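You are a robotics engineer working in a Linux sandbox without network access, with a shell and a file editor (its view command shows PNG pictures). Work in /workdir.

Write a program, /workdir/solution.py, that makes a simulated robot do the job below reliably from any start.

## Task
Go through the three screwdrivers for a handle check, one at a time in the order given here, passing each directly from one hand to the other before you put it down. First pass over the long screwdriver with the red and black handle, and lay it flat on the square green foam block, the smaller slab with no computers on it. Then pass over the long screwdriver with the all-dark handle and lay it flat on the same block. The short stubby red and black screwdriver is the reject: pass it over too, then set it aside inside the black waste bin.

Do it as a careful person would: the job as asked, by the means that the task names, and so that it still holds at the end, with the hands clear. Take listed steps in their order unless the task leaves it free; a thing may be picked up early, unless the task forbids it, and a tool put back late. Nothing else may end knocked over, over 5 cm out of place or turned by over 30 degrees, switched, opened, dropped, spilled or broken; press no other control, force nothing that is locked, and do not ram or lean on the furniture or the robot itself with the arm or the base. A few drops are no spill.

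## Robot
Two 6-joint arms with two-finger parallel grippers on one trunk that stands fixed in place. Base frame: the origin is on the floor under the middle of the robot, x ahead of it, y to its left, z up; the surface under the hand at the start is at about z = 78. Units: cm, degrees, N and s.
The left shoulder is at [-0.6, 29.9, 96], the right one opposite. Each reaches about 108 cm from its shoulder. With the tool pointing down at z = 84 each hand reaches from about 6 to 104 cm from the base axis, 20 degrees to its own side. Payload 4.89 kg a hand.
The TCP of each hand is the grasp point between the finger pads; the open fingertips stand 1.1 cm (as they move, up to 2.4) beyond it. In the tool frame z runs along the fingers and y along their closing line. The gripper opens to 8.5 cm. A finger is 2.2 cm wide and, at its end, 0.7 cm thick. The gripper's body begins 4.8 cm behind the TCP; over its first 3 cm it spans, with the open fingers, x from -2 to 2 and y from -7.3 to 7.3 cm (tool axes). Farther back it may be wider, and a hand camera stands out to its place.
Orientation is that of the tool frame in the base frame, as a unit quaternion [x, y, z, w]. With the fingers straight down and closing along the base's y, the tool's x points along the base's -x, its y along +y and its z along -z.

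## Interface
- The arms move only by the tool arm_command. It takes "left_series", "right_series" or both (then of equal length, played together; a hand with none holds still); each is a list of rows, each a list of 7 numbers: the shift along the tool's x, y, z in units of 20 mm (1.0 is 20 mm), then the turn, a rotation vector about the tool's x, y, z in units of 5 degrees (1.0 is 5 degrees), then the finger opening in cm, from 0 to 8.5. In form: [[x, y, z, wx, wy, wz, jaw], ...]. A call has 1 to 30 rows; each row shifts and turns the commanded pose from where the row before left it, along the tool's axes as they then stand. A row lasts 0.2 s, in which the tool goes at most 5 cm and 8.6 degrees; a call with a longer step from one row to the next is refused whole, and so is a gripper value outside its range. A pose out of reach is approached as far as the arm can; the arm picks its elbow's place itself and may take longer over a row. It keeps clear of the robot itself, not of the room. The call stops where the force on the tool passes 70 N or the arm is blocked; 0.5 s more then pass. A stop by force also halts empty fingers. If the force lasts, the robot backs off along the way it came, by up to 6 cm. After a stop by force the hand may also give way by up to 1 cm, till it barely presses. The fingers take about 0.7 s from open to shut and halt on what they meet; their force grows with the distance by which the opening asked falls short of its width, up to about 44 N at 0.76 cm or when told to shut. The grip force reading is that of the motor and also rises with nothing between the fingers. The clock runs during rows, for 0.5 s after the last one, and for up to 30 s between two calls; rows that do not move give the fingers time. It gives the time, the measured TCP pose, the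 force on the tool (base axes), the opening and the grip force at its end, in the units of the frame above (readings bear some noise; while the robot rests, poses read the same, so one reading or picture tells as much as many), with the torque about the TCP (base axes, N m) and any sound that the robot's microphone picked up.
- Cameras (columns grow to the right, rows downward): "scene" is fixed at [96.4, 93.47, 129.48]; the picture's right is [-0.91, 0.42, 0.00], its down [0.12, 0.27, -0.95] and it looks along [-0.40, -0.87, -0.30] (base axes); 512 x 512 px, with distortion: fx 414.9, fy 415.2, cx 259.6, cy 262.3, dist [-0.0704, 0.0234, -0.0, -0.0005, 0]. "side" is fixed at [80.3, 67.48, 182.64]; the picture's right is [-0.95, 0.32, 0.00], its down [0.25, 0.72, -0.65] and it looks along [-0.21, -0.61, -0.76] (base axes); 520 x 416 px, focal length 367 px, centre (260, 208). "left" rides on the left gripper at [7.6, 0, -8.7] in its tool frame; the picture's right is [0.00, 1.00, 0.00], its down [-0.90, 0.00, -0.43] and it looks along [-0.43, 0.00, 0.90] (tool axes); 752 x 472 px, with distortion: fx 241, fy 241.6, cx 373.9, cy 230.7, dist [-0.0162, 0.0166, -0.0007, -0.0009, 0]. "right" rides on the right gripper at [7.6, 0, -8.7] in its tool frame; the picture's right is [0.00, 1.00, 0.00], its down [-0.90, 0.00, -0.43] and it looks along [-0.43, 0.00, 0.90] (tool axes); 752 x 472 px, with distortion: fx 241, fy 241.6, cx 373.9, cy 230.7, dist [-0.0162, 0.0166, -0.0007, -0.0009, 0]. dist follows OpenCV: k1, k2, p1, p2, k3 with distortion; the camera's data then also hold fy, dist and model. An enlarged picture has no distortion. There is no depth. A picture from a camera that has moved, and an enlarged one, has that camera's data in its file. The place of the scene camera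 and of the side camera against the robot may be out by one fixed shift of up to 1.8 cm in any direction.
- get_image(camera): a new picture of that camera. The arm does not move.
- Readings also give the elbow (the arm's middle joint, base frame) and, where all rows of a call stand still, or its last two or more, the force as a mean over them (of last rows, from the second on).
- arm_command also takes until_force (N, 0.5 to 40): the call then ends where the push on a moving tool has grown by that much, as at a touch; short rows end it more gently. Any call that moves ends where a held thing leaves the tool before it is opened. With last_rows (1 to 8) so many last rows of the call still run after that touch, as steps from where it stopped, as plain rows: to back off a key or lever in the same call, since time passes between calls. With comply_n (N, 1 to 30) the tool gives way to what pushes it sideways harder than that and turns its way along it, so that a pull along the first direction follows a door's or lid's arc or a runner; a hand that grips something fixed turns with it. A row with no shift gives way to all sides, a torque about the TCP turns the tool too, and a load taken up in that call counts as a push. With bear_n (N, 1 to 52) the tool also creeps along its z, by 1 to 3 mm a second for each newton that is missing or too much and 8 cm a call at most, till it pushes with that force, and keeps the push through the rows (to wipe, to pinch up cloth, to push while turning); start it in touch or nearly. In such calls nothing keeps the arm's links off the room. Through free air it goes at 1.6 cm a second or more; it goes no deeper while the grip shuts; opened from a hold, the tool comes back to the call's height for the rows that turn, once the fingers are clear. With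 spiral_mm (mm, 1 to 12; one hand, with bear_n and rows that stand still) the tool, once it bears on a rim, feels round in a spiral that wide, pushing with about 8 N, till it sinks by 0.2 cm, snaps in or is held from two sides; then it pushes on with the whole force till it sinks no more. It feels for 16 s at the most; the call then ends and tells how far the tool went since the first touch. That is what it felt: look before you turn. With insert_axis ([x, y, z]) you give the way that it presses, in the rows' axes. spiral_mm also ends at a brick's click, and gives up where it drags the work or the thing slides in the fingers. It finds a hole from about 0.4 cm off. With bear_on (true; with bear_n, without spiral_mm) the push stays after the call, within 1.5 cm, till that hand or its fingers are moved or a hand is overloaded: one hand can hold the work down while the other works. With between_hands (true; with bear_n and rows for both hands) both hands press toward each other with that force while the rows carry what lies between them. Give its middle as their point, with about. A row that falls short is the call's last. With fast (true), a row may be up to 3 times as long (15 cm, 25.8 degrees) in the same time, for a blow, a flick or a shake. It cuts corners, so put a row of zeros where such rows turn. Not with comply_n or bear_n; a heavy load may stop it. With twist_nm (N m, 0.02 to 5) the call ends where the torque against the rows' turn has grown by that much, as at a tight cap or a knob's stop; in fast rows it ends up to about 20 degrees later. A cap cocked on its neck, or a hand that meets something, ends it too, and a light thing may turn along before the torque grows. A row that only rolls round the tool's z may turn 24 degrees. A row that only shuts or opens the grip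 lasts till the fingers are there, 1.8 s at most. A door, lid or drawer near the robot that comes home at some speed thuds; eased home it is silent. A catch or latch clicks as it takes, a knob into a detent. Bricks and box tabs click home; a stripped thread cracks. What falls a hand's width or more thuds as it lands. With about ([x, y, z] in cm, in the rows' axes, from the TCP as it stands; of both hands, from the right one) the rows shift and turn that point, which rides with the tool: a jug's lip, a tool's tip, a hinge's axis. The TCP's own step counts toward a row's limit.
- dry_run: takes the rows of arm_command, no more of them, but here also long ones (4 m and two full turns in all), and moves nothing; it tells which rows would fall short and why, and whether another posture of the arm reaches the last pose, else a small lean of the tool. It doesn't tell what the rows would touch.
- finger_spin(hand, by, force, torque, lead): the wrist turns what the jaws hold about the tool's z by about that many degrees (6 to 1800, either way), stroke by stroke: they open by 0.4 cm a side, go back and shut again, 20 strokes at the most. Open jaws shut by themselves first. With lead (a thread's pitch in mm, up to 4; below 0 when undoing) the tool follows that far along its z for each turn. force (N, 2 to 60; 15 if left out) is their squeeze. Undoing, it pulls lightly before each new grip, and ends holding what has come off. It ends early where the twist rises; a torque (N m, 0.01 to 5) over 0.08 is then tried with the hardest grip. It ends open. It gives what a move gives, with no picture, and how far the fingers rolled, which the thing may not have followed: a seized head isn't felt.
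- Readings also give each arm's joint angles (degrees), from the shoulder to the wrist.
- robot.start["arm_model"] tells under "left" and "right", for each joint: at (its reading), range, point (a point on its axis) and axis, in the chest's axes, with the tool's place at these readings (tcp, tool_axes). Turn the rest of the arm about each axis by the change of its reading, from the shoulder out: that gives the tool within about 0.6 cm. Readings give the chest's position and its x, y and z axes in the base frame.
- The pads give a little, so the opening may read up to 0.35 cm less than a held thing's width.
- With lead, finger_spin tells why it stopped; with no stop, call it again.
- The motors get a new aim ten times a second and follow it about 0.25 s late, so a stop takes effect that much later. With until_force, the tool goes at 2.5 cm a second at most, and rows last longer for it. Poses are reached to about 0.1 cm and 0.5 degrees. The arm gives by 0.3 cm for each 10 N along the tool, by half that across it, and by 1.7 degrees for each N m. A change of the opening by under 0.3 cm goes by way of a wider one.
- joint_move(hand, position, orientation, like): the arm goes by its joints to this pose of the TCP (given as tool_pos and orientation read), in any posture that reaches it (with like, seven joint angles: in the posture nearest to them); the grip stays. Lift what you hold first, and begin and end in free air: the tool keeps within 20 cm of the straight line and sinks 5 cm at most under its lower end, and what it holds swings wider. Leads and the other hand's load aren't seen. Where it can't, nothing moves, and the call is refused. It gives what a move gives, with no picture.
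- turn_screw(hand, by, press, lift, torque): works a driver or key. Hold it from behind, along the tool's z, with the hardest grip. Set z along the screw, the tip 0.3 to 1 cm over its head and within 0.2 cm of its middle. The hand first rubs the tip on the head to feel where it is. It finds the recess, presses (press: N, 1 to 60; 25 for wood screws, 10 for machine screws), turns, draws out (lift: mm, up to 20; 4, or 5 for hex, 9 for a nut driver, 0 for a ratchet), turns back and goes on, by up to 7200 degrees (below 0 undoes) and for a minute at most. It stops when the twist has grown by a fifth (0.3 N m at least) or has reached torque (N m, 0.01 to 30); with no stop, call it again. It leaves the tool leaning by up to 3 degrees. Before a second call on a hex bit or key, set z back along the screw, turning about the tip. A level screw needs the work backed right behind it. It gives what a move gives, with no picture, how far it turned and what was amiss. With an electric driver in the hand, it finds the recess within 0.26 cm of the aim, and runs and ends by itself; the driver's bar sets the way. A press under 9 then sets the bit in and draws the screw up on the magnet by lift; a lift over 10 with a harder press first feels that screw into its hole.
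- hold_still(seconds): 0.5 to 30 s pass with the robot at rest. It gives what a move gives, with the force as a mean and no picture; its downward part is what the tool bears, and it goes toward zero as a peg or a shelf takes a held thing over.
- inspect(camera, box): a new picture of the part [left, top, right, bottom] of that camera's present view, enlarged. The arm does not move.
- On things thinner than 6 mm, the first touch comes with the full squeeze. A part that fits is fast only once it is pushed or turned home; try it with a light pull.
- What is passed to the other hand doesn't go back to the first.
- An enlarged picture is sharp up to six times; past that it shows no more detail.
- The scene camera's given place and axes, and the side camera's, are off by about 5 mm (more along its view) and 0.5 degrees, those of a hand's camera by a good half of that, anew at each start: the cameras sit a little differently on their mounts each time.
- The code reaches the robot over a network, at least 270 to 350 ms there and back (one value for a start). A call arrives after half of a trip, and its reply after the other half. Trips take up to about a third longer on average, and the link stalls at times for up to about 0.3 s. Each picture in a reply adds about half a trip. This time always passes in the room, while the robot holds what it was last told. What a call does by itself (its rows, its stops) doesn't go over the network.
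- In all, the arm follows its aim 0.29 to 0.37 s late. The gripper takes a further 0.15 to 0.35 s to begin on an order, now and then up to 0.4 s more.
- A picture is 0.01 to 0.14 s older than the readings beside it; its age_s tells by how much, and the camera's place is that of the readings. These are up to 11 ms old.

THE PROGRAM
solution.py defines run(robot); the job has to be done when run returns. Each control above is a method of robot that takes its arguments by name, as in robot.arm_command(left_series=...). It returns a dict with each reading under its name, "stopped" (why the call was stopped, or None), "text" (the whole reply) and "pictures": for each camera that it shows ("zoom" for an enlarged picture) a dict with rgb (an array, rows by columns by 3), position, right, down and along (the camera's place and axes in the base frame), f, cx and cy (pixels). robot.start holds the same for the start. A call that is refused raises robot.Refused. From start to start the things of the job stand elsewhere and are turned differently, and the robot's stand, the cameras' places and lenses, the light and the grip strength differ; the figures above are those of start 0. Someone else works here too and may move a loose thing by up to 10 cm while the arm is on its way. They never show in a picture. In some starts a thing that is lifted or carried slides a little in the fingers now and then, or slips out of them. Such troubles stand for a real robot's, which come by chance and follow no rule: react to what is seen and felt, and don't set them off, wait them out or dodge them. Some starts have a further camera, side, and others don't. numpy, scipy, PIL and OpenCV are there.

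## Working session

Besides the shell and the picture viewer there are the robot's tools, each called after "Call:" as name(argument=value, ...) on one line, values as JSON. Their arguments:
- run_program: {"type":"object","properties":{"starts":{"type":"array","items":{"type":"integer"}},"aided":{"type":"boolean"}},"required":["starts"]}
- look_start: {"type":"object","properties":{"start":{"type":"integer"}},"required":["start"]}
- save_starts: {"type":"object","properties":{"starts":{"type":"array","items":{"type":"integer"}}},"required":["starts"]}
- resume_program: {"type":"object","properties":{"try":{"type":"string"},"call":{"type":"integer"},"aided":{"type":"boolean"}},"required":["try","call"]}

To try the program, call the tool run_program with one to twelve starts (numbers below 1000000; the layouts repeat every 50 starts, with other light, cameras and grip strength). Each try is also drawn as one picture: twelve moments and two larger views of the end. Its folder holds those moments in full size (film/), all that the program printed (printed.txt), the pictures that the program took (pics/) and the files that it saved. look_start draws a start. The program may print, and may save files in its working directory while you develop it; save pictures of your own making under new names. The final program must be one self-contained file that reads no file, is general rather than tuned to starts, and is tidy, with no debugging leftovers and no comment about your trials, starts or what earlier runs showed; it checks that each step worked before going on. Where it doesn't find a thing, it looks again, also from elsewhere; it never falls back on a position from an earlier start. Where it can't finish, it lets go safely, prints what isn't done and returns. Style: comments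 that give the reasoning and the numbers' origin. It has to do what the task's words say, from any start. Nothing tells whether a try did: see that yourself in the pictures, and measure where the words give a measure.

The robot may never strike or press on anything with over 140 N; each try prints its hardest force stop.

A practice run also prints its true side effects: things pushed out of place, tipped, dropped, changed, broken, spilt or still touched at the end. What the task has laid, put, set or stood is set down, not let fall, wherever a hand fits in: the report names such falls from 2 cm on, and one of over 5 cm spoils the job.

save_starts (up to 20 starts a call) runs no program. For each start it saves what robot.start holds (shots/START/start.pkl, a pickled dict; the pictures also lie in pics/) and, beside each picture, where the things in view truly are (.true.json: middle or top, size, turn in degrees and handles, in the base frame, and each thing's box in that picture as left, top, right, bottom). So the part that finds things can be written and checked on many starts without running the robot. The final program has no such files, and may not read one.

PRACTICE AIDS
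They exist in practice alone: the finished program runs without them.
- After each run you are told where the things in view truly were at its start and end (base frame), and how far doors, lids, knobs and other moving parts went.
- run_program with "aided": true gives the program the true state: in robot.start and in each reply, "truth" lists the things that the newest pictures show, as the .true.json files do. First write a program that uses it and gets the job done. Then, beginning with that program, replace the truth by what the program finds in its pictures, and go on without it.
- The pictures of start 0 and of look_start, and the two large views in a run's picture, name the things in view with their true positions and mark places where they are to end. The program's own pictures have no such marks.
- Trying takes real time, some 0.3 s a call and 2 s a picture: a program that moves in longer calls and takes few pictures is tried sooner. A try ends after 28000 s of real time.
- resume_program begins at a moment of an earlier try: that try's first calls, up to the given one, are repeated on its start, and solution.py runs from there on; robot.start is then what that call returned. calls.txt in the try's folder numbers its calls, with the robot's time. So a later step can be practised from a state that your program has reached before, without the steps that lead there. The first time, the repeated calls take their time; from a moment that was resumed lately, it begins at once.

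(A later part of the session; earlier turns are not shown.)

```bash
cd /workdir; cat src/d_vision.py
```

```text
# ---------------------------------------------------------------------------
# Seeing. Only the hand cameras are used: they are always there, and can be
# moved until nothing is in the way. A thing is first searched for in a map of
# the desk, then its shape is fitted to the pixels.
# ---------------------------------------------------------------------------

def soft(x):
    return 0.5 + 0.5 * np.tanh(x / 2)


def log_colours(picture):
    """Brightness, red against green, green against blue. Shade changes mostly the first."""
    r, g, b = np.log(cv2.GaussianBlur(picture["rgb"].astype(np.float32), (0, 0), 0.8) + 6).transpose(2, 0, 1)
    return np.dstack([g, r - g, g - b])


def project(picture, points):
    """Pixels of base-frame points, and whether they are in the picture."""
    x, y, z = np.moveaxis((points - picture["position"]) @ camera_axes(picture), -1, 0)
    x, y = (np.clip(v / np.maximum(z, 0.1), -2, 2) for v in (x, y))
    k1, k2, p1, p2, k3 = picture.get("dist", np.zeros(5))
    rr = x * x + y * y
    gain = 1 + rr * (k1 + rr * (k2 + rr * k3))
    u = picture["cx"] + picture["f"] * (x * gain + 2 * p1 * x * y + p2 * (rr + 2 * x * x))
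    v = picture["cy"] + picture.get("fy", picture["f"]) * (y * gain + 2 * p2 * x * y + p1 * (rr + 2 * y * y))
    height, width = picture["rgb"].shape[:2]
    return np.stack([u, v], -1), (z > 0.1) & (u >= 0) & (u <= width - 1) & (v >= 0) & (v <= height - 1)


def camera_axes(picture):
    return np.c_[picture["right"], picture["down"], picture["along"]]


def wood_colour(picture):
    """The camera's rendering of the desk, most of whose middle is bare."""
    x, y = np.meshgrid(np.arange(50.0, 72.0), np.arange(-30.0, 40.0))
    pixels, seen = project(picture, np.dstack([x, y, np.full_like(x, DESK)]))
    u, v = pixels[seen].astype(int).T
    return np.median(log_colours(picture)[v, u], axis=0)


def hand_boxes(opening):
    """Fingers, their links and the palm as boxes (low, high) in the tool frame, a little oversize."""
    half = opening / 2
    boxes = [((-2.1, -7.4, -9.0), (2.1, 7.4, -5.3))]
    for k in (-1, 1):
        boxes += [((-1.3, k * (half - 0.1), -2.6), (1.3, k * (half + 1.5), fingertip(opening) + 0.2)),
                  ((-2.1, k * (min(half, 3.0) - 0.2), -6.0), (2.1, k * min(7.4, half + 4.5), -1.2))]
    return np.array(boxes)


def past_balls(origin, rays, balls):
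    """For each ray and ball: how far along the ray it comes closest, and the square of that distance."""
    to = balls[:, :3] - origin
    along = np.maximum(rays @ to.T, 0)
    return along, np.maximum(np.sum(to * to, axis=1) - along ** 2, 0)


def past_bin(origin, rays, centre):
    """By how much each ray misses the bin; below 0 where it hits."""
    fall = np.minimum(rays[:, 2], -1e-3)
    rim, foot = ((z - origin[2]) / fall for z in (DESK + BIN_HEIGHT, DESK))
    flat, to = rays[:, :2], centre - origin[:2]
    closest = np.clip(flat @ to / (np.sum(flat * flat, axis=1) + 1e-9), np.maximum(rim, 0), foot)
    miss = []
    for t in (np.maximum(rim, 0), closest, foot):
        radius = np.interp(origin[2] + t * fall, (DESK, DESK + BIN_HEIGHT), (BIN_FOOT, BIN_RIM))
        miss.append(np.linalg.norm(flat * t[:, None] - to, axis=1) - radius)
    return np.min(miss, axis=0)


class View:
    """A picture, with how red, dark and green each pixel is, and what of the robot is in it."""

    def __init__(self, picture, wood, camera, hands):
        """hands: for each hand, its pose, its opening and its arm's balls."""
        self.picture, self.camera, self.hands = picture, camera, hands
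        self.origin = np.array(picture["position"], float)
        # Against wood, (light, a, b) measure about (-0.5, 0.55, -0.2) on the red
        # plastic, (-0.7, -0.08, -0.23) on the grips and (0.25, -0.27, -0.06) on the
        # foam. Wood itself lies along a = b / 2, and gets warmer in deep shade.
        self.tones = (log_colours(picture) - wood).astype(np.float32)
        light, a, b = self.tones.transpose(2, 0, 1)
        tint = a - b / 2
        red = soft((tint - 0.25) / 0.04) * soft((light + 2.0) / 0.1)
        green = soft((-0.13 - tint) / 0.025) * soft((b + 0.2) / 0.03) * soft((0.25 - b) / 0.04) * soft((light + 1.5) / 0.1)
        grey = soft((-0.115 - b + 0.16 * np.maximum(0, -0.6 - light)) / 0.025) * soft((-0.1 - light) / 0.06)
        dark = np.maximum(grey, soft((-1.7 - light) / 0.1)) * (1 - red) * (1 - green)
        self.colours = np.dstack([red, dark, green]).astype(np.float32)

    def blocked(self, rays, bin_xy):
        """How far each ray goes before it meets the robot or the bin; infinite if it doesn't."""
        free = np.full(len(rays), np.inf)
        if bin_xy is not None:
            free[past_bin(self.origin, rays, bin_xy) < 0.8] = np.linalg.norm(bin_xy - self.origin[:2]) + BIN_RIM
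        for hand, (pose, opening, balls) in self.hands.items():
            local = rays @ pose.R + 1e-9
            for box in hand_boxes(opening):
                t = (box - (self.origin - pose.p) @ pose.R)[:, None] / local
                enter, leave = np.maximum(t.min(axis=0).max(axis=1), 0), t.max(axis=0).min(axis=1)
                free = np.minimum(free, np.where(enter < leave, enter, np.inf))
            if hand != self.camera:
                along, squared = past_balls(self.origin, rays, balls[6:])
                free = np.minimum(free, np.where(squared < (balls[6:, 3] + 0.3) ** 2, along, np.inf).min(axis=1))
        return free

    def on_level(self, x, y, z, bin_xy):
        """The colours on a grid of points at height z, and how well each point is seen."""
        points = np.dstack([x, y, np.full_like(x, z)])
        pixels, seen = project(self.picture, points)
        rays = (points - self.origin)[seen]
        distance = np.linalg.norm(rays, axis=1)
        weight = np.zeros(x.shape)
        weight[seen] = np.isinf(self.blocked(rays / distance[:, None], bin_xy)) * (rays[:, 2] / distance) ** 4
        return cv2.remap(self.colours, pixels.astype(np.float32), None, cv2.INTER_LINEAR), weight

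    def around(self, balls, bin_xy, count=3000):
        """About count pixels on some balls, or None if they are out of view."""
        corners = balls[:, None, :3] + balls[:, None, 3:] * np.vstack([np.eye(3), -np.eye(3)])
        height, width = self.colours.shape[:2]
        pixels = project(self.picture, corners.reshape(-1, 3))[0]
        low, high = np.maximum(pixels.min(axis=0), 0), np.minimum(pixels.max(axis=0), (width - 1, height - 1))
        if np.any(high - low < 2):
            return None
        stride = max(0.5, np.sqrt(np.prod(high - low) / count))
        grid = np.dstack(np.meshgrid(*(np.arange(a, b, stride) for a, b in zip(low, high)))).astype(np.float32)
        colours = cv2.remap(cv2.GaussianBlur(self.colours, (0, 0), stride / 2), grid, None, cv2.INTER_LINEAR)
        p = self.picture
        lens = np.array([[p["f"], 0, p["cx"]], [0, p.get("fy", p["f"]), p["cy"]], [0, 0, 1]], float)
        flat = cv2.undistortPoints(grid.reshape(-1, 1, 2), lens, np.array(p.get("dist", np.zeros(5)), float))[:, 0]
        rays = np.c_[flat, np.ones(len(flat))] @ camera_axes(p).T
        rays /= np.linalg.norm(rays, axis=1)[:, None]
        along, squared = past_balls(self.origin, rays, balls)
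        depth = along[np.arange(len(rays)), np.argmin(squared, axis=1)]
        # The robot and the bin are as dark as a grip, so dark tells nothing even in front of them.
        free = self.blocked(rays, bin_xy)
        trust = np.c_[free > depth - 0.5, np.isinf(free), np.isinf(free)]
        keep = np.any(squared < balls[:, 3] ** 2, axis=1) & trust[:, 0]
        if keep.sum() < 30:
            return None
        pitch = np.median(depth[keep]) / p["f"]
        return Patch(self.origin, rays[keep], colours.reshape(-1, 3)[keep], trust[keep],
                     0.6 * max(stride, 1.0) * pitch, (stride * pitch) ** 2)


# blur: how soft an edge looks (cm); area: what one ray stands for (cm^2)
Patch = namedtuple("Patch", "origin rays colours trust blur area")
Fit = namedtuple("Fit", "found match cover")


def fit_shape(views, shape, guess, spread, bin_xy, reach):
    """Least-squares fit of a shape's parameters to the pixels, from a guess that is good to about spread.

    shape.balls bounds the shape, shape.observed picks the colours that count and
    shape.paint gives those that it would show. The first round looks reach cm
    beyond the guess with soft edges, the second close round the result with
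    sharp ones. match is the overlap of painted and seen colour over their
    union; cover is the overlap over the painted alone, so shadows don't lower it.
    """
    guess, spread = np.array(guess, float), np.array(spread, float)
    steps = np.zeros(len(guess))
    for margin, least_blur in ((reach + 0.8, reach / 6), (0.8, 0.0)):
        balls = shape.balls(guess + spread * steps) + [0, 0, 0, margin]
        patches = [patch for patch in (view.around(balls, bin_xy) for view in views) if patch]
        if not patches:
            return Fit(guess, 0.0, 0.0)
        observed = [shape.observed(patch) for patch in patches]

        def painted(steps):
            for patch, (colours, trust) in zip(patches, observed):
                paint = shape.paint(guess + spread * steps, patch.origin, patch.rays, max(least_blur, patch.blur))
                yield paint * trust, colours * trust, patch.area

        def misfit(steps):
            # A step of one spread costs as much as a wrong square of 4 mm.
            return np.concatenate([0.4 * steps] + [(a - b).ravel() * np.sqrt(area) for a, b, area in painted(steps)])

        steps = least_squares(misfit, steps, ftol=1e-3, max_nfev=25).x
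    both, either, shown = sum(area * np.array([np.minimum(a, b).sum(), np.maximum(a, b).sum(), a.sum()])
                              for a, b, area in painted(steps)) + 1e-9
    return Fit(guess + spread * steps, both / (either + 1e-3), both / (shown + 1e-3))


class HandleShape:
    """A screwdriver's handle, moved from a given line: along it, aside, up, in yaw and in rise, about the point s.

    It is painted as a row of balls in a space stretched along its axis, which
    keeps its blunt ends blunt.
    """
    STRETCH = 2.6

    def __init__(self, driver, line, s, aside):
        self.driver, self.line, self.s, self.aside = driver, line, s, aside
        end = driver.profile[-1][0]
        self.along = np.linspace(0.45, end - 0.45, int(end / 0.36))
        outline = np.linspace(0, end, 100)
        apart = self.STRETCH * (self.along[:, None] - outline)
        self.radius = np.minimum(np.hypot(apart, radius_at(driver, outline)).min(axis=1),
                                 self.STRETCH * np.minimum(self.along, end - self.along))

    def moved(self, p):
        up = np.cross(self.line.axis, self.aside)
        axis = np.c_[self.line.axis, self.aside, up] @ heading(p[3], p[4])
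        return Line(point_on(self.line, self.s + p[0]) + p[1] * self.aside + p[2] * up - self.s * axis, axis)

    def balls(self, p):
        return np.c_[point_on(self.moved(p), self.along), self.radius][::2]

    def observed(self, patch):
        return patch.colours[:, :2], patch.trust[:, :2]

    def paint(self, p, origin, rays, blur):
        line = self.moved(p)
        stretch = np.eye(3) + (self.STRETCH - 1) * np.outer(line.axis, line.axis)
        origin, rays = (origin - line.butt) @ stretch, rays @ stretch
        rays = rays / np.linalg.norm(rays, axis=1)[:, None]
        along, squared = past_balls(origin, rays, np.outer(self.STRETCH * self.along, line.axis))
        miss = np.sqrt(squared) - self.radius
        depth = along - np.sqrt(np.maximum(self.radius ** 2 - squared, 0))
        first = depth[np.arange(len(rays)), np.argmin(depth + 50 * np.maximum(miss, 0), axis=1)]
        red = redness(self.driver, (origin @ line.axis + first * (rays @ line.axis)) / self.STRETCH, blur)
        return soft(-miss.min(axis=1) / blur)[:, None] * np.c_[red, 1 - red]


def redness(driver, s, blur):
    """1 where the handle is red: at both ends, if at all."""
    if driver.grip is None:
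        return np.zeros_like(s)
    return soft((driver.grip[0] - s) / blur) + soft((s - driver.grip[1]) / blur)


class FoamShape:
    """The block at (x, y, yaw). What lies on it hides it, so red and dark pixels don't count."""

    def balls(self, p):
        corners = itertools.product((-5.5, 0, 5.5), (-4.1, 0, 4.1))
        return np.array([[*(p[:2] + a * heading(p[2])[:2] + b * heading(p[2] + 90)[:2]), DESK + 1.2, 4.9]
                         for a, b in corners])

    def observed(self, patch):
        red, dark, green = patch.colours.T
        return green, patch.trust[:, 2] * np.clip(1 - red - dark, 0, 1)

    def paint(self, p, origin, rays, blur):
        axes, miss = np.c_[heading(p[2]), heading(p[2] + 90)][:2], []
        for z in DESK + FOAM_SIZE[2] * np.array([0, 0.5, 1]):
            hit = origin[:2] + rays[:, :2] * ((z - origin[2]) / np.minimum(rays[:, 2:], -1e-3))
            miss.append(np.max(np.abs((hit - p[:2]) @ axes) - np.array(FOAM_SIZE[:2]) / 2, axis=1))
        return soft(-np.min(miss, axis=0) / blur)


class BinShape:
    """The bin at (x, y): dark inside and out."""

    def balls(self, p):
        return np.array([[*p, DESK + z, BIN_RIM + 2.5] for z in (5, 10, 15, 20, 24)])

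    def observed(self, patch):
        return patch.colours[:, 1], patch.trust[:, 1]

    def paint(self, p, origin, rays, blur):
        return soft(-past_bin(origin, rays, p) / blur)


CELL = 0.4
MAP_X, MAP_Y = np.meshgrid(np.arange(28.0, 104.0, CELL), np.arange(-66.0, 64.0, CELL))   # all that a hand can reach


def desk_map(views, z, bin_xy):
    """Red, dark and green on the level z, mostly from the view that looks down on each place most steeply."""
    levels = [view.on_level(MAP_X, MAP_Y, z, bin_xy) for view in views]
    total = sum(weight for _, weight in levels) + 1e-6
    return (sum(colours * weight[..., None] for colours, weight in levels) / total[..., None]).astype(np.float32)


def best_places(maps, stencil, size, yaws, count):
    """Where a stencil fits the maps best, as (score, xy, yaw); stencil(along, across) gives one weight per map."""
    x, y = np.meshgrid(*[np.arange(-int(size / CELL), int(size / CELL) + 1) * CELL] * 2)
    scores = []
    for yaw in yaws:
        c, s, _ = heading(yaw)
        scores.append(sum(cv2.filter2D(layer, -1, weights.astype(np.float32), borderType=cv2.BORDER_CONSTANT)
                          for layer, weights in zip(maps, stencil(c * x + s * y, c * y - s * x))))
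    best, turn = np.max(scores, axis=0), np.argmax(scores, axis=0)
    places = []
    for _ in range(count):
        at = np.unravel_index(np.argmax(best), best.shape)
        places.append((best[at], np.array([MAP_X[at], MAP_Y[at]]), yaws[turn[at]]))
        best[np.hypot(MAP_X - MAP_X[at], MAP_Y - MAP_Y[at]) < 5] = -1
    return places


def handle_places(colours, driver, foam):
    """Likely places of a handle's middle: its own colours within its outline, and neither round it.

    Nor may there be green round it, except the block's: the larger slab has dark and red things on it.
    """
    end = driver.profile[-1][0]

    def stencil(along, across):
        s = along + end / 2
        outside = np.maximum(np.abs(across) - radius_at(driver, np.clip(s, 1.0, end - 0.5)), np.abs(along) - end / 2)
        inside, ring = outside < 0, (outside > 0.8) & (outside < 2.0)
        ring = ring / ring.sum()
        if driver.grip is None:
            return -1.0 * inside / inside.sum() - ring, inside / inside.sum() - 1.5 * ring, -ring
        red, dark = inside * redness(driver, s, 0.2), inside * (1 - redness(driver, s, 0.2))
        red, dark = red / red.sum(), dark / dark.sum()
        return red / 2 - dark / 4 - ring, dark / 2 - red / 4 - ring, -ring

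    slab = colours[..., 2] * (over_block(foam, np.dstack([MAP_X, MAP_Y])) < -4)
    return best_places([colours[..., 0], colours[..., 1], slab], stencil, end / 2 + 3, range(0, 360, 12), 4)


def foam_places(colours):
    """Likely places of the block: green within its outline and not round it, which rules out the larger slab."""
    def stencil(along, across):
        outside = np.maximum(np.abs(along) - FOAM_SIZE[0] / 2, np.abs(across) - FOAM_SIZE[1] / 2)
        inside, ring = outside < 0, (outside > 1.5) & (outside < 4.0)
        return [inside / inside.sum() - 2.0 * ring / ring.sum()]

    return best_places([colours[..., 2]], stencil, 16, range(0, 180, 10), 2)


def bin_place(views):
    """The rough place of the bin: where its outline would be dark within and not round about."""
    patches = [view.around(np.array([[66.0, 0.0, DESK, 80.0]]), None) for view in views]

    def score(xy):
        miss = np.concatenate([past_bin(patch.origin, patch.rays, xy) for patch in patches])
        inside, ring = trust & (miss < 0), trust & (miss > 1.5) & (miss < 5)
        return dark[inside].sum() / (inside.sum() + 20) - dark[ring].sum() / (ring.sum() + 20)

    dark = np.concatenate([patch.colours[:, 1] for patch in patches])
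    trust = np.concatenate([patch.trust[:, 1] & (patch.rays[:, 2] < -0.1) for patch in patches])
    return max(np.c_[MAP_X[::8, ::8].ravel(), MAP_Y[::8, ::8].ravel()], key=score)


def fit_lying(views, driver, line, bin_xy, reach, level=True):
    """A lying screwdriver's line, refined; unless level, its height and slope are in doubt too."""
    shape = HandleShape(driver, line, driver.profile[-1][0] / 2, unit(np.cross(UP, line.axis)))
    fit = fit_shape(views, shape, np.zeros(5), (3, 3, 0.01, 30, 0.1) if level else (3, 3, 1.5, 30, 12), bin_xy, reach)
    return fit._replace(found=shape.moved(fit.found))


def fit_block(views, xy, yaw, bin_xy):
    fit = fit_shape(views, FoamShape(), (*xy, yaw), (5, 5, 30), bin_xy, 2.5)
    return fit._replace(found=Foam(fit.found[:2], fit.found[2]))


def still_there(view, driver, line, bin_xy):
    """Whether a handle shows where it is expected.

    From close by the view is flat and the hand's shadow deep, so the outline is held to its place.
    """
    shape = HandleShape(driver, line, driver.profile[-1][0] / 2, unit(np.cross(UP, line.axis)))
    fit = fit_shape([view], shape, np.zeros(5), (0.05, 0.05, 0.05, 0.5, 0.1), bin_xy, 0.5)
    return fit.cover > 0.7 and fit.match > 0.55      # 1.2 cm to one side, they fall to about 0.6 and 0.45


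def fit_held(views, driver, pose, hold):
    """The hold as it is seen. Between flat pads a thing can only slide and pitch in their plane."""
    shape = HandleShape(driver, in_base(pose, hold), held_at(hold), pose.R[:, 1])
    fit = max((fit_shape(views, shape, (along, 0, 0, 0, pitch), (1.5, 0.3, 1.0, 2, 15), None, 1.2)
               for along, pitch in ((0, 0), (0, -20), (0, 20), (-3, 0), (3, 0))), key=lambda fit: fit.match)
    return fit._replace(found=between_pads(in_tool(pose, shape.moved(fit.found))))


def shaft_shows(view, driver, line):
    """How clearly a thin line runs where the shaft would: steel mirrors the wood, but has a glint and dark edges."""
    s = np.linspace(driver.profile[-1][0] + 0.6, driver.length - 0.6, 24)
    across = unit(np.cross(line.axis, point_on(line, s[12]) - view.origin))
    points = point_on(line, s)[:, None] + np.multiply.outer(np.arange(-1.4, 1.45, 0.1), across)
    pixels, seen = project(view.picture, points)
    tones = cv2.remap(view.tones, pixels.astype(np.float32), None, cv2.INTER_LINEAR) * [1, 3, 3]
    # Each point against the nearer in colour of those 5 mm to either side, so that a plain edge doesn't count.
    odd = np.minimum(*(np.linalg.norm(tones[:, 5:-5] - side, axis=2) for side in (tones[:, :-10], tones[:, 10:])))
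    odd = cv2.dilate(odd * seen[:, 5:-5], np.ones((1, 5)))
    return np.max(np.mean(np.minimum(odd, 0.6), axis=0))


def red_in_bin(view, bin_xy):
    """The area (cm^2) of the bin's floor that is redder than the rest; it is too dark there for the usual colours."""
    x, y = np.meshgrid(*[np.arange(-BIN_FOOT, BIN_FOOT, 0.2)] * 2)
    pixels, seen = project(view.picture, np.dstack([x + bin_xy[0], y + bin_xy[1], np.full_like(x, BIN_FLOOR + 1.7)]))
    warmth = cv2.remap(view.tones, pixels.astype(np.float32), None, cv2.INTER_LINEAR)[..., 1]
    warmth = warmth[seen & (np.hypot(x, y) < BIN_FOOT - 0.5)]
    return np.sum(warmth > np.median(warmth) + 0.3) * 0.2 ** 2
```

```bash
cd /workdir; cat src/d_hands.py src/e_job.py
```

```text
# ---------------------------------------------------------------------------
# Moving the hands
# ---------------------------------------------------------------------------

class Trouble(Exception):
    """A step didn't work; the job goes on from what can then be seen."""


class Hands:
    """Turns poses into rows for arm_command, and keeps the newest readings and what each hand holds."""

    def __init__(self, robot):
        self.robot = robot
        self.readings = robot.start
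        self.jaw = {"left": OPEN, "right": OPEN}
        self.load = {"left": None, "right": None}       # (driver, hold)

    def pose(self, hand):
        return Pose(np.array(self.readings[hand + "_tool_pos"], float),
                    Rotation.from_quat(self.readings[hand + "_orientation"]).as_matrix())

    def width(self, hand):
        return self.readings[hand + "_width"]

    def holder(self):
        return next((hand for hand in OTHER if self.load[hand] is not None), None)

    def arm(self, hand):
        """That arm as balls; only the hand, if the arm stands outside the model's range."""
        pose = self.pose(hand)
        balls = arm_balls(hand, pose, self.width(hand))
        if balls is None:
            balls = hand_balls(self.width(hand))
            balls[:, :3] = pose.p + balls[:, :3] @ pose.R.T
        return balls

    def obstacle(self, hand):
        """That arm and its load, for the other to keep off."""
        if self.load[hand] is None:
            return self.arm(hand)
        driver, hold = self.load[hand]
        return np.vstack([self.arm(hand), driver_balls(driver, in_base(self.pose(hand), hold))])

    def command(self, hand, rows, **options):
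        rows = [[float(v) for v in row] + [float(self.jaw[hand])] for row in rows]
        self.readings = self.robot.arm_command(**{hand + "_series": rows}, **options)
        return self.readings["stopped"]

    def set_jaw(self, hand, opening):
        self.jaw[hand] = min(opening, OPEN)
        self.command(hand, [[0] * 6] * 3)
        return self.width(hand)

    def check_grip(self):
        """Fingers that were told to shut read 0 unless there is something between them."""
        for hand in OTHER:
            if self.load[hand] is not None and self.width(hand) < 0.15:
                self.load[hand] = None
                raise Trouble("it slipped out of the %s hand" % hand)

    def take(self, hand, driver, hold):
        """Shut the fingers, and keep them shut only if they stop at about the screwdriver's width."""
        before = self.jaw[hand]
        thickness = 2 * np.max(radius_at(driver, held_at(hold) + np.array([-0.8, 0.8])))
        if abs(self.set_jaw(hand, 0.0) - thickness) > max(0.3, 0.25 * thickness):
            self.set_jaw(hand, before)
            raise Trouble("the %s hand didn't get hold of it" % hand)
        self.load[hand] = (driver, hold)

    def let_go(self, hand, opening):
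        self.load[hand] = None
        self.set_jaw(hand, opening)
        self.check_grip()

    def withdraw(self):
        """Draw empty hands back from whatever they are at on the desk."""
        for hand in OTHER:
            now = self.pose(hand)
            short = DESK + TALLEST + 1.0 - lowest_fingertip(now, self.width(hand))
            if self.load[hand] is None and short > 0:
                clear = backed(now, CLEAR)
                self.follow(hand, [now, clear, raised(clear, max(0, short - CLEAR / 2))], 1.5)

    def park(self, hand, place, bin_xy):
        """Go to a station; there, empty fingers open, out of the camera's way."""
        self.travel(hand, station(hand, place), bin_xy)
        if self.load[hand] is None and self.jaw[hand] < OPEN:
            self.set_jaw(hand, OPEN)

    def follow(self, hand, poses, step=3.0, **options):
        """Go along closely spaced poses, step cm a row and easing in and out. Returns why it stopped early, or None."""
        points = np.array([pose.p for pose in poses])
        turns = Rotation.from_matrix([pose.R for pose in poses])
        # Rows needed between neighbours; a row may turn 8.6 degrees.
        needed = np.maximum(np.linalg.norm(np.diff(points, axis=0), axis=1) / step,
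                            np.degrees((turns[:-1].inv() * turns[1:]).magnitude()) / 7.5)
        clock = np.r_[0, np.cumsum(needed + 1e-6)]
        between = Slerp(clock, turns)
        calls = np.linspace(0, clock[-1], 1 + int(np.ceil(clock[-1] / 26)))
        for begin, end in zip(calls, calls[1:]):
            count = int(np.ceil(end - begin)) + 3
            pace = np.minimum(3, np.minimum(np.arange(count, 0, -1), np.arange(1, count + 1)))
            times = np.clip(begin + (end - begin) * np.cumsum(pace) / pace.sum(), 0, clock[-1])
            rows, (p, R) = [], self.pose(hand)
            for t, next_R in zip(times, between(times).as_matrix()):
                next_p = np.array([np.interp(t, clock, points[:, k]) for k in range(3)])
                rows.append([*(R.T @ (next_p - p) / 2), *(Rotation.from_matrix(R.T @ next_R).as_rotvec(degrees=True) / 5)])
                p, R = next_p, next_R
            stopped = self.command(hand, rows, **options)
            if stopped and self.holder() is not None:
                self.command(hand, [[0] * 6] * 3)        # time for emptied fingers to shut
            self.check_grip()
            if stopped:
                return stopped
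        return None

    def straight(self, hand, goal, step=2.0, **options):
        return self.follow(hand, [self.pose(hand), goal], step, **options)

    def arrived(self, hand, goal, within=0.6):
        now = self.pose(hand)
        return (np.linalg.norm(now.p - goal.p) < within
                and Rotation.from_matrix(now.R.T @ goal.R).magnitude() < np.radians(3))

    def travel(self, hand, goal, bin_xy):
        """Through free air to a pose, round the bin and the other arm."""
        for _ in range(3):
            if self.arrived(hand, goal, 0.4):
                return
            legs = plan_route(hand, self.pose(hand), goal, max(self.jaw[hand], self.width(hand)), bin_xy,
                              self.load[hand], self.obstacle(OTHER[hand]))
            if legs is None:
                raise Trouble("no clear way for the %s arm" % hand)
            for leg in legs:
                if self.follow(hand, leg, 3.0 if self.load[hand] else 4.0):
                    break
        if not self.arrived(hand, goal, 1.0):
            raise Trouble("the %s arm didn't get where it was sent" % hand)


class Eyes:
    """Takes the hand cameras' pictures."""

    def __init__(self, robot, hands):
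        self.robot, self.hands = robot, hands
        self.wood = {}

    def view(self, camera, picture):
        if camera not in self.wood:      # the first picture overlooks the desk, and the exposure is fixed
            self.wood[camera] = wood_colour(picture)
        hands = {hand: (self.hands.pose(hand), self.hands.width(hand), self.hands.arm(hand)) for hand in OTHER}
        return View(picture, self.wood[camera], camera, hands)

    def look(self, *cameras):
        return [self.view(camera, self.robot.get_image(camera=camera)["pictures"][camera]) for camera in cameras]

    def enlarge(self, view, point, half):
        """An enlarged picture of what lies within half cm of a point; the hand must not have moved since view."""
        pixel = project(view.picture, point)[0]
        half = half * view.picture["f"] / ((point - view.origin) @ view.picture["along"])
        last = np.array(view.colours.shape[1::-1]) - 1
        box = [int(v) for corner in (pixel - half, pixel + half) for v in np.clip(corner, 0, last)]
        return self.view(view.camera, self.robot.inspect(camera=view.camera, box=box)["pictures"]["zoom"])


# ---------------------------------------------------------------------------
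# The job
# ---------------------------------------------------------------------------

ATTEMPTS = 8          # for each screwdriver
LEAST_MATCH = 0.55    # a shape fitted to the right thing overlaps it by 0.65 to 0.9


def turn_between(foam, other):
    return (other.yaw - foam.yaw + 90) % 180 - 90


def has_moved(foam, other):
    """Two looks at a block that stays differ by up to 1.5 cm and 4 degrees."""
    return np.linalg.norm(other.xy - foam.xy) > 2.0 or abs(turn_between(foam, other)) > 8


class Job:
    def __init__(self, robot):
        self.hands = Hands(robot)
        self.eyes = Eyes(robot, self.hands)
        self.bin = self.foam = None
        self.lines = {}                  # where each screwdriver was last seen lying
        self.passed, self.laid = set(), set()
        self.second = None               # the grip planned for the taking hand

    def see_to(self, driver):
        """Do whatever is still to be done for one screwdriver. True once it is seen in its place."""
        for attempt in range(ATTEMPTS):
            try:
                if self.hands.holder() is None:
                    if driver is STUBBY and driver in self.passed and self.shows_in_bin():
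                        return True
                    self.find(driver)
                    if driver in self.laid and lies_on(self.foam, driver, self.lines[driver]):
                        return True
                    self.laid.discard(driver)
                    self.pick(driver, attempt)
                else:                    # a step went wrong with it in the hand
                    self.survey(OUTLOOKS[0])
                if driver not in self.passed:
                    self.pass_over(driver)
                if driver is STUBBY:
                    self.put_in_bin()
                else:
                    self.lay(driver)
            except Trouble as trouble:
                print("%s: %s" % (driver.name, trouble))
                self.hands.withdraw()
        return False

    # -- Looking ------------------------------------------------------------

    def locate_bin(self, views):
        fit = fit_shape(views, BinShape(), bin_place(views), (10, 10), None, 5.0)
        if fit.match < 0.75:             # a true fit gives 0.87 or more
            raise Trouble("the bin isn't to be seen")
        self.bin = fit.found

    def locate_block(self, views):
        _, xy, yaw = foam_places(desk_map(views, DESK + FOAM_SIZE[2], self.bin))[0]
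        fit = max((fit_block(views, xy, yaw + turn, self.bin) for turn in (0, 90)), key=lambda fit: fit.match)
        if fit.match < 0.7:              # a true fit gives 0.8 or more
            raise Trouble("the foam block isn't to be seen")
        before, self.foam = self.foam, fit.found
        if before is not None and has_moved(before, self.foam):      # what lies on it has gone along
            turn = turn_between(before, self.foam)
            for driver in self.laid:
                butt, axis = self.lines[driver]
                butt = np.append(self.foam.xy, 0) + turned(butt - np.append(before.xy, 0), UP, turn)
                self.lines[driver] = Line(butt, turned(axis, UP, turn))

    def survey(self, outlook):
        """Look over the desk with both hands, and note where the bin and the block are."""
        for hand in OTHER:
            self.hands.park(hand, outlook, self.bin)
        views = self.eyes.look(*OTHER)
        self.locate_bin(views)
        self.locate_block(views)
        return views

    def examine(self, views, driver, xy, yaw):
        """Enlarge a likely place and fit the screwdriver there, either way round. Gives the evidence and the line."""
        end, surface = driver.profile[-1][0], surface_at(self.foam, xy)
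        lines = [resting(driver, end / 2, xy, yaw + turn, surface) for turn in (0, 180)]
        x, y, z = point_on(lines[0], np.linspace(-1, end + 1, 12)).T[:, None]
        view, weight = max(((view, view.on_level(x, y, z, self.bin)[1]) for view in views),
                           key=lambda seen: (np.mean(seen[1] > 0), np.mean(seen[1])))
        if not np.any(weight):
            return 0.0, None
        view = self.eyes.enlarge(view, point_on(lines[0], end / 2), 17.0)
        results = []
        for line in lines:
            fit = fit_lying([view], driver, line, self.bin, 1.5)
            if may_lean(self.foam, driver, fit.found):
                fit = fit_lying([view, *views], driver, fit.found, self.bin, 1.5, level=False)
            shaft = min(shaft_shows(view, driver, fit.found), 0.45)
            results.append((fit.match * np.mean(weight > 0) + shaft / 2, fit.found))
        return max(results, key=lambda result: result[0])

    def find(self, driver):
        """Search the desk for a screwdriver, from other outlooks too if need be.

        The right one gives an evidence of about 1.05, and anything else less than 0.8.
        """
        most, trouble = 0.8, Trouble("it isn't to be seen")
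        self.lines.pop(driver, None)
        for outlook in OUTLOOKS:
            try:
                views = self.survey(outlook)
            except Trouble as problem:
                trouble = problem
                continue
            colours = desk_map(views, surface_at(self.foam, np.dstack([MAP_X, MAP_Y])) + 1.6, self.bin)
            others = self.neighbours(driver)
            for _, xy, yaw in handle_places(colours, driver, self.foam):
                if others is not None and np.min(np.linalg.norm(others[:, :2] - xy, axis=1) - others[:, 3]) < 0.5:
                    continue
                evidence, line = self.examine(views, driver, xy, yaw)
                if evidence > most:
                    most, self.lines[driver] = evidence, line
                if most > 0.92:
                    return
        if driver not in self.lines:
            raise trouble

    def seen_again(self, hand, driver, within):
        """The lying screwdriver as a hand sees it from above, provided that it is within so many cm of where it was."""
        line = self.lines[driver]
        fit = fit_lying(self.eyes.look(hand), driver, line, self.bin, 1.5, not may_lean(self.foam, driver, line))
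        s = np.array([0.2, 0.7]) * driver.profile[-1][0]
        if fit.match < LEAST_MATCH or np.max(np.linalg.norm(point_on(fit.found, s) - point_on(line, s), axis=1)) > within:
            raise Trouble("it isn't where it was seen")
        return fit.found

    def check_hold(self, hand, s):
        """Look at a held screwdriver with both cameras, and correct the hold if its point s is clearly off."""
        driver, hold = self.hands.load[hand]
        fit = fit_held(self.eyes.look(*OTHER), driver, self.hands.pose(hand), hold)
        points = np.array([held_at(hold), s])
        off = np.linalg.norm(point_on(fit.found, points) - point_on(hold, points), axis=1)
        if fit.match > LEAST_MATCH and np.max(off) > 0.9:
            self.hands.load[hand] = (driver, fit.found)
        return self.hands.load[hand][1]

    def shows_in_bin(self):
        hand = OTHER[STUBBY.giver]
        self.hands.travel(hand, self.way_into_bin(hand, hold_of(BY_THE_SHAFT, 0.9))[0], self.bin)
        return red_in_bin(*self.eyes.look(hand), self.bin) > 2.0      # its two red bands cover 7 to 12 cm^2

    # -- Doing --------------------------------------------------------------

    def neighbours(self, driver):
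        """The other screwdrivers on the block as balls, or None."""
        balls = [driver_balls(other, self.lines[other]) for other in self.laid - {driver} if other in self.lines]
        return np.vstack(balls) if balls else None

    def go_over(self, hand, driver, attempt):
        """Choose a grasp, and bring the hand over it with the fingers just wide enough."""
        line = self.lines[driver]
        if driver in self.passed:        # it was dropped or has rolled; try another part of the handle each time
            s = (0.5, 0.25, 0.65)[attempt % 3] * driver.profile[-1][0]
            grasp = plan_any_pick(hand, driver, line, s, self.bin)
        elif driver is STUBBY:
            grasp, self.second = plan_any_pick(hand, driver, line, driver.rear, self.bin), BY_THE_SHAFT
        else:
            grasp, self.second = plan_long(hand, driver, line, self.foam, self.bin, self.neighbours(driver)) or (None, None)
        if grasp is None:
            raise Trouble("the %s hand can't get at it" % hand)
        self.hands.set_jaw(hand, wide_for(driver, held_at(grasp.hold)))
        self.hands.travel(hand, hovering(grasp.pose), self.bin)
        return grasp

    def pick(self, driver, attempt):
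        """Pick it up; once it has been passed, only with the hand that it was passed to."""
        hands, hand = self.hands, OTHER[driver.giver] if driver in self.passed else driver.giver
        hands.park(OTHER[hand], ASIDE, self.bin)
        self.go_over(hand, driver, attempt)
        self.lines[driver] = self.seen_again(hand, driver, 3.0)
        grasp = self.go_over(hand, driver, attempt)
        # It may be moved at any time, so look again before the fingers go round it; if in doubt, from above.
        hands.straight(hand, backed(grasp.pose, CLEAR))
        if not still_there(*self.eyes.look(hand), driver, self.lines[driver], self.bin):
            hands.straight(hand, hovering(grasp.pose))
            self.seen_again(hand, driver, 1.0)
            hands.straight(hand, backed(grasp.pose, CLEAR))
        hands.straight(hand, grasp.pose, 0.5, until_force=8)
        if not hands.arrived(hand, grasp.pose, 0.8):
            raise Trouble("the fingers met something")
        hands.take(hand, driver, grasp.hold)
        hands.straight(hand, raised(grasp.pose, TALLEST + 3.0))

    def pass_over(self, driver):
        hands, giver, taker = self.hands, driver.giver, OTHER[driver.giver]
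        first = hands.load[giver][1]
        second = hold_of(self.second, 0.9) if driver is STUBBY else laid_hold(driver, self.second)
        poses = plan_pass(giver, driver, first, second, self.lines[driver], self.foam, self.bin)
        if poses is None:
            raise Trouble("there is no room to pass it")
        hands.travel(giver, poses.giver, self.bin)
        hands.travel(taker, backed(poses.taker, STAND_OFF), self.bin)
        goal, s = poses.taker, held_at(second)
        seen = self.check_hold(giver, s)
        if seen is not first:            # it has slid: follow it, but keep the hands as far apart as planned
            if driver is not STUBBY:
                s = max(1.3, s + held_at(seen) - held_at(first))
                s = max(s, 12.2) if s > 9.5 else s       # past the collar, take the bare shaft
            line = in_base(poses.giver, seen)
            goal = Pose(goal.p + point_on(line, s) - point_on(in_base(goal, second), held_at(second)), goal.R)
            second = between_pads(in_tool(goal, line))
        hands.set_jaw(taker, max(3.0, wide_for(driver, s)))
        try:
            hands.straight(taker, backed(goal, CLEAR))
            hands.straight(taker, goal, 0.5, until_force=6)
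            if not hands.arrived(taker, goal, 0.8):
                raise Trouble("the taking hand met something")
            hands.take(taker, driver, second)
        except Trouble:
            hands.straight(taker, backed(goal, STAND_OFF))
            raise
        self.passed.add(driver)
        try:
            hands.let_go(giver, wide_for(driver, held_at(seen)) + 0.6)
        finally:
            hands.straight(giver, backed(poses.giver, STAND_OFF))
        hands.set_jaw(giver, OPEN)
        self.check_hold(taker, 0.0)
        hands.park(giver, OUTLOOKS[0], self.bin)

    def lay(self, driver):
        hands, hand = self.hands, OTHER[driver.giver]
        hold, foam = hands.load[hand][1], self.foam
        pose = plan_laying(hand, driver, hold, foam, self.bin, self.neighbours(driver))[1]
        if pose is None:
            raise Trouble("no place on the block is within reach")
        hands.travel(hand, raised(pose, OVER_FOAM), self.bin)
        # The arm hides much of the block now; if in doubt, look from above.
        fit = fit_block(self.eyes.look(*OTHER), *foam, self.bin)
        if fit.match < 0.7 or has_moved(foam, fit.found):
            self.survey(OUTLOOKS[0])
            if has_moved(foam, self.foam):
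                raise Trouble("the block has been moved")
            hands.travel(hand, raised(pose, OVER_FOAM), self.bin)
        # Should it have pitched in the fingers, the first, firmer push levels it on the foam.
        hands.straight(hand, raised(pose, 1.2), 0.5, until_force=10)
        if not hands.straight(hand, raised(pose, -1.5), 0.15, until_force=5):
            hands.straight(hand, raised(pose, OVER_FOAM))
            raise Trouble("the block wasn't felt under it")
        hands.let_go(hand, wide_for(driver, held_at(hold)) - 0.4)
        self.laid.add(driver)
        hands.withdraw()

    def way_into_bin(self, hand, hold):
        poses = plan_binning(hand, STUBBY, hold, self.bin)
        if poses is None:
            raise Trouble("the bin is out of reach")
        return poses

    def put_in_bin(self):
        hands, hand = self.hands, OTHER[STUBBY.giver]
        hold = hands.load[hand][1]
        for _ in range(3):               # straight from above, the bin's place is seen best
            hands.travel(hand, self.way_into_bin(hand, hold)[0], self.bin)
            before = self.bin
            self.locate_bin(self.eyes.look(hand))
            if np.linalg.norm(self.bin - before) < 2.0:
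                break
        poses = self.way_into_bin(hand, hold)
        hands.travel(hand, poses[0], self.bin)
        try:
            if hands.follow(hand, poses[:-1], 0.5, until_force=8):
                raise Trouble("the hand met the bin")
            hands.straight(hand, raised(poses[-1], -1.0), 0.2, until_force=4)
            hands.let_go(hand, max(3.0, wide_for(STUBBY, held_at(hold))))
        finally:
            now = hands.pose(hand)
            hands.follow(hand, [now] + [pose for pose in poses[::-1] if pose.p[2] > now.p[2]], 1.5)
        hands.set_jaw(hand, OPEN)

    def set_back(self):
        """When the job can't be finished: lower what is still held to where it came from, and let go."""
        hands, hand = self.hands, self.hands.holder()
        driver, hold = hands.load[hand]
        pose = plan_setting_back(hand, driver, hold, self.lines[driver], self.bin)
        try:
            if pose is not None:
                hands.travel(hand, raised(pose, HOVER), self.bin)
        except Trouble as trouble:
            print("%s: %s" % (driver.name, trouble))
        now = hands.pose(hand)
        if hands.load[hand] is not None:
            hands.straight(hand, raised(now, DESK - now.p[2]), 0.4, until_force=5)
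            hands.let_go(hand, wide_for(driver, held_at(hold)))

    def finish(self):
        """Leave nothing in the hands, and the hands clear of everything."""
        try:
            if self.hands.holder() is not None:
                self.set_back()
        except Trouble as trouble:
            print(trouble)
        try:
            self.hands.withdraw()
            for hand in OTHER:
                self.hands.park(hand, OUTLOOKS[0], self.bin)
        except Trouble as trouble:
            print(trouble)


def run(robot):
    job = Job(robot)
    steps = [RED, DARK, STUBBY, RED, DARK]       # the long ones once more, in case they were disturbed
    while steps and job.see_to(steps[0]):
        steps.pop(0)
    job.finish()
    if steps:
        print("Not done: " + ", ".join(driver.name for driver in dict.fromkeys(steps)) + ".")
    else:
        print("All three were passed over; the long ones lie on the block, the stubby is in the bin.")
```

```bash
cd /workdir; cat src/spy.py dev/events.sh dev/fake.py dev/fake2.py
```

```text
import json, time, builtins, pickle, traceback
_out=open('out.txt','w')
def print(*a): builtins.print(*a,file=_out,flush=True)
KEY={RED.name:'flat',DARK.name:'cross',STUBBY.name:'stubby'}
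np.set_printoptions(precision=2,suppress=True,linewidth=200)
class Spy:
    def __init__(s,robot): s.r=robot; s.start=robot.start; s.Refused=robot.Refused; s.last=robot.start; s.T={}; s.log=[]; s.tag=''; s.n=0; s.trace=[]; s.note(robot.start)
    def note(s,r):
        for o in r.get('truth') or []:
            k=o['name'].split()[0]
            if o['name'] in ('foam block','waste bin') or o['name'].endswith(' screwdriver'):
                job=getattr(s,'_job',None) if '_job' in s.__dict__ else None
                held=job and job.hands.holder() and KEY[job.hands.load[job.hands.holder()][0].name]==k
                if k in s.T and not held and np.linalg.norm(np.subtract(o['centre'],s.T[k]['centre']))>1.0: print('   ~ moved',s.n,s.tag,k,s.T[k]['centre'],s.T[k]['yaw'],'->',o['centre'],o['yaw'],o['tilt'])
                s.T[k]=o
    def __getattr__(s,n):
        def f(**kw):
            r=getattr(s.r,n)(**kw); s.n+=1
            if r.get('pictures'):
                s.note(r)
                pic=dict(list(r['pictures'].values())[0])
                s.log.append(dict(tag=s.tag,n=s.n,call=n,kw=kw,pic=pic,truth=r.get('truth'),T=dict(s.T),load=[(h,KEY[l[0].name],tuple(l[1])) for h,l in s._job.hands.load.items() if l],readings={k:v for k,v in s.last.items() if k not in ('pictures','text','truth')}))
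            else:
                s.last=r
                s.note(r); s.trace.append(dict(n=s.n,tag=s.tag,T=dict(s.T),seen=[o['name'] for o in r.get('truth') or []],load=[(h,KEY[l[0].name],tuple(l[1])) for h,l in s._job.hands.load.items() if l],readings={k:v for k,v in r.items() if k not in ('pictures','text','truth')}))
                if r['stopped']: print('   !',s.n,r['clock'],s.tag,r['stopped'][:70],r['left_width'],r['right_width'],r['left_tool_pos'],r['right_tool_pos'])
            return r
        return f
def _true(spy,d):
    o=spy.T.get(KEY[d.name])
    if o is None: return None
    c=np.array(o['centre']); h=np.array(o['handles'][0])
    if o['tilt']==0 and c[2]<82.2 and (c[2]<79.7 or c[2]>81.9): return resting(d,d.length/2,c[:2],o['yaw'],DESK if c[2]<80.5 else DESK+2.5)
    a=unit(c-h); a=heading(o['yaw'],np.degrees(np.arcsin(a[2])))
    side=unit(np.cross(a,UP)); a=turned(a,side,-d.slope*np.cos(np.radians(o['tilt'])))
    return Line(h-a*(d.length/2-np.linalg.norm(c-h)),a)
def _err(a,b,s=3):
    if b is None: return ''
    d=point_on(a,s)-point_on(b,s); return np.array([d@b.axis,d@unit(np.cross(UP,b.axis)),d[2],(yaw_of(a.axis)-yaw_of(b.axis)+180)%360-180,np.degrees(np.arcsin(a.axis[2])-np.arcsin(b.axis[2]))]).round(1)
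_run=run
def run(robot):
    spy=Spy(robot); G=globals(); last={}
    def wrap(owner,name,after=None,tag=False):
        f=owner[name] if isinstance(owner,dict) else getattr(owner,name)
        def g(*a,**k):
            old=spy.tag
            if tag: spy.tag=(old+'/' if old else '')+name+''.join(' '+KEY[x.name] for x in a if isinstance(x,Driver) and not old)
            try:
                r=f(*a,**k)
                if after: after(r,*a,**k)
                return r
            finally: spy.tag=old
        owner.__setitem__(name,g) if isinstance(owner,dict) else setattr(owner,name,g)
    wrap(Job,'__init__',lambda r,job,rb: spy.__dict__.update(_job=job))
    wrap(G,'fit_lying',lambda r,v,d,*a,**k: print('    fit',spy.n,spy.tag,'m%.2f'%r.match,'c%.2f'%r.cover,_err(r.found,_true(spy,d))) if 'examine' not in spy.tag else last.setdefault('m',[]).append(round(r.match,2)))
    wrap(G,'still_there',lambda r,*a: r or print('doubt',spy.n,spy.tag))
    wrap(G,'fit_block',lambda r,*a: 'survey' in spy.tag or print('    block',spy.n,'m%.2f'%r.match,r.found.xy-spy._job.foam.xy,'%.1f'%(r.found.yaw-spy._job.foam.yaw)))
    wrap(G,'shaft_shows',lambda r,*a: last.setdefault('s',[]).append(round(float(r),2)))
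    wrap(Job,'examine',lambda r,job,v,d,*a: print('    cand',spy.n,KEY[d.name],'e%.2f'%r[0],*last.pop('m',[]),'sh',*last.pop('s',[]),r[1] and _err(r[1],_true(spy,d))),True)
    wrap(G,'fit_held',lambda r,v,d,P,hold: print('    held',spy.n,spy.tag,'m%.2f'%r.match,'fit',_err(in_base(P,r.found),_true(spy,d),held_at(hold)),'plan',_err(in_base(P,hold),_true(spy,d),held_at(hold))))
    wrap(Job,'locate_bin',lambda r,job,v: print('    bin',spy.n,job.bin-np.array(spy.T['waste']['centre'][:2]) if 'waste' in spy.T else job.bin))
    wrap(Job,'locate_block',lambda r,job,v: print('    foam',spy.n,spy.tag,*((job.foam.xy-np.array(spy.T['foam']['centre'][:2]),'%.1f'%((job.foam.yaw-spy.T['foam']['yaw']-76.7+90)%180-90)) if 'foam' in spy.T else job.foam)))
    wrap(Hands,'take',lambda r,H,h,d,hold: print('    took',spy.n,h,H.width(h),'s %.1f'%held_at(hold),'axis',hold.axis))
    wrap(Hands,'let_go',lambda r,H,h,o: print('    letgo',spy.n,h,H.pose(h).p))
    for n in('find','pick','pass_over','lay','put_in_bin','shows_in_bin','finish','seen_again','check_hold','survey'): wrap(Job,n,None,True)
    try: _run(spy)
    except Exception: print(traceback.format_exc()); raise
    finally:
        print('end',spy.last['clock'],{k:(o['centre'],o['yaw'],o['tilt']) for k,o in spy.T.items()})
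        pickle.dump(spy.log,open('log.pkl','wb')); pickle.dump(spy.trace,open('trace.pkl','wb'))
#!/bin/bash
for f in "$@"; do echo "$(basename $f): $(grep -v '^    \|^end\|^All three\|the force on the tool changed\|~ moved.*put_in_bin stubby' $f/out.txt | sed 's/; the comm.*\[\(.*\)\] \[\(.*\)/ [\1] [\2/; s/stopped in row//; s/long red and black screwdriver/RED/; s/long dark screwdriver/DARK/' | cut -c1-130 | tr '\n' '|')"; done
"""Kinematic dry run of the job's planning, with the truth in place of vision."""
import sys,glob,json,pickle,time
exec(open('/workdir/solution.py').read().split('\nimport json, time')[0])
np.set_printoptions(precision=1,suppress=True,linewidth=170)
KEY={RED:'flat',DARK:'cross',STUBBY:'stubby'}
def layout(s):
    T={o['name'].split()[0]:o for f in sorted(glob.glob(f'/workdir/shots/{s}/pics/*.true.json')) for o in (lambda j:j if isinstance(j,list) else j.get('things',j))(json.load(open(f))) if o['name'] in('foam block','waste bin') or o['name'].endswith(' screwdriver')}
    st=pickle.load(open(f'/workdir/shots/{s}/start.pkl','rb')); st={k:v for k,v in st.items() if k!='pictures'}
    return st,np.array(T['waste']['centre'][:2]),Foam(np.array(T['foam']['centre'][:2]),T['foam']['yaw']+76.7),{d:resting(d,d.length/2,T[k]['centre'][:2],T[k]['yaw'],DESK) for d,k in KEY.items()}
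class Fake:
    def __init__(s,st): s.start=dict(st,stopped=None); s.r=dict(s.start); s.path=[]
    def arm_command(s,until_force=None,**kw):
        (name,rows),=kw.items(); h=name.split('_')[0]; r=s.r=dict(s.r,stopped=None); H=s.job.hands
        p=np.array(r[h+'_tool_pos'],float); R=Rotation.from_quat(r[h+'_orientation']).as_matrix(); assert len(rows)<=30
        for row in rows:
            assert np.linalg.norm(row[:3])<=2.5 and np.linalg.norm(row[3:6])*5<=8.6
            p=p+R@row[:3]*2; R=R@Rotation.from_rotvec(np.array(row[3:6])*5,degrees=True).as_matrix()
            P=Pose(p,R); B=arm_balls(h,P,r[h+'_width']); L=H.load[h]
            if L: ln=in_base(P,L[1]); LB=driver_balls(L[0],ln); B=None if B is None else np.vstack([B,LB])
            s.path.append((h,L and KEY[L[0]],L is not None and L[0] in s.job.passed,point_on(ln,4) if L else p,-9 if B is None else gap_to_bin(B,s.job.true_bin),0 if B is None else gap_between(B[6:],H.arm(OTHER[h])[6:])))
            if L and until_force and until_force<=5 and np.min(LB[:,2]-LB[:,3])<surface_at(s.job.true_foam,LB[3,:2])-0.2: r['stopped']='touch'; break
        r[h+'_tool_pos']=p; r[h+'_orientation']=Rotation.from_matrix(R).as_quat()
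        if rows[-1][6]>0: r[h+'_width']=rows[-1][6]
        elif not H.load[h]: r[h+'_width']=s.thick
        return r
class FJob(Job):
    def __init__(s,n):
        st,s.true_bin,s.true_foam,s.T=layout(n); s.fake=Fake(st); Job.__init__(s,s.fake); s.fake.job=s; s.eyes.look=lambda *c:[None]*len(c); s.inbin=False
        H=s.hands; take,let=H.take,H.let_go
        def t(h,d,hold): s.fake.thick=2*np.max(radius_at(d,held_at(hold)+np.array([-.8,.8]))); take(h,d,hold)
        def l(h,o):
            d,hold=H.load[h]; s.T[d]=in_base(H.pose(h),hold); s.inbin=d is STUBBY and not H.load[OTHER[h]]
            if s.inbin: B=driver_balls(d,s.T[d]); s.fall=np.min(B[:,2]-B[:,3])-BIN_FLOOR
            let(h,o)
        H.take,H.let_go=t,l
        globals().update(still_there=lambda *a:True,fit_block=lambda *a:Fit(s.true_foam,1,1),red_in_bin=lambda *a:9*s.inbin)
    def locate_bin(s,v): s.bin=s.true_bin
    def locate_block(s,v): s.foam=s.true_foam
    def find(s,d): s.survey(OUTLOOKS[0]); s.lines[d]=s.T[d]
    def seen_again(s,h,d,w): return s.T[d]
    def check_hold(s,h,x): return s.hands.load[h][1]
    def report(s):
        P=s.fake.path; out='bin %.1f arms %.1f'%(min(p[4] for p in P),min(p[5] for p in P))
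        for k in KEY.values():
            for ps in(False,True):
                Q=np.array([p[3] for p in P if p[1]==k and p[2]==ps])
                if len(Q): out+=' %s%d z%.0f x%.0f'%(k[0],ps,Q[:,2].max()-DESK,Q[:,0].min())
        return out
if __name__=='__main__':
    for n in range(int(sys.argv[1]),40,2):
        t=time.time(); j=FJob(n); ok=all(j.see_to(d) for d in KEY); print(n,ok,j.report(),'fall %.1f'%getattr(j,'fall',-9),'%.0fs'%(time.time()-t),flush=True)
"""Dry runs with a screwdriver moved by up to 10 cm, or dropped along its way."""
from fake import *
import io,contextlib
rng=np.random.default_rng(int(sys.argv[1])); N=int(sys.argv[2]); bad=0
for it in range(N):
    n=int(rng.integers(40)); j=FJob(n); d=[RED,DARK,DARK,STUBBY][rng.integers(4)]; mode=['moved','dropped'][rng.integers(2)] if len(sys.argv)<4 else sys.argv[3]
    j.bin,j.foam=j.true_bin,j.true_foam
    if d is not RED:
        pose=plan_laying('right',RED,laid_hold(RED,Grip(6.6,24,1)),j.foam,j.bin,None)[1]; j.lines[RED]=j.T[RED]=in_base(pose,laid_hold(RED,Grip(6.6,24,1))); j.laid.add(RED)
    while True:
        if mode=='moved': xy=point_on(j.T[d],d.length/2)[:2]+heading(rng.uniform(0,360))[:2]*rng.uniform(5,10); yaw=yaw_of(j.T[d].axis)+rng.normal()*8; s=d.length/2
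        else:
            t=rng.uniform(); xy=(1-t)*np.array([58,6+rng.normal()*6])+t*(j.foam.xy if d is not STUBBY else j.bin)+rng.normal(size=2)*4; yaw=rng.uniform(0,360); s=4
        line=resting(d,s,xy,yaw,surface_at(j.foam,xy)); B=driver_balls(d,line)
        if gap_to_bin(B,j.bin)>(2 if mode=='moved' else 0) and np.linalg.norm(xy-j.bin)>10 and B[:,0].min()>38 and (mode!='moved' or over_block(j.foam,B[:,:2]).max()<-1): break
    j.T[d]=line
    if mode=='dropped': j.passed.add(d)
    f=io.StringIO()
    with contextlib.redirect_stdout(f): ok=j.see_to(d)
    low=min(p[4] for p in j.fake.path)
    if not ok or f.getvalue() or low<0.7 or getattr(j,'fall',0)>1.5: print(n,KEY[d],mode,ok,'butt',line.butt[:2],'yaw %.0f'%yaw,'bin',j.bin,'gap %.1f'%gap_to_bin(B,j.bin),'low %.1f'%low,'fall %.1f'%getattr(j,'fall',0),f.getvalue().split('\n')[0].split(':')[-1],flush=True)
print('done',N)
```

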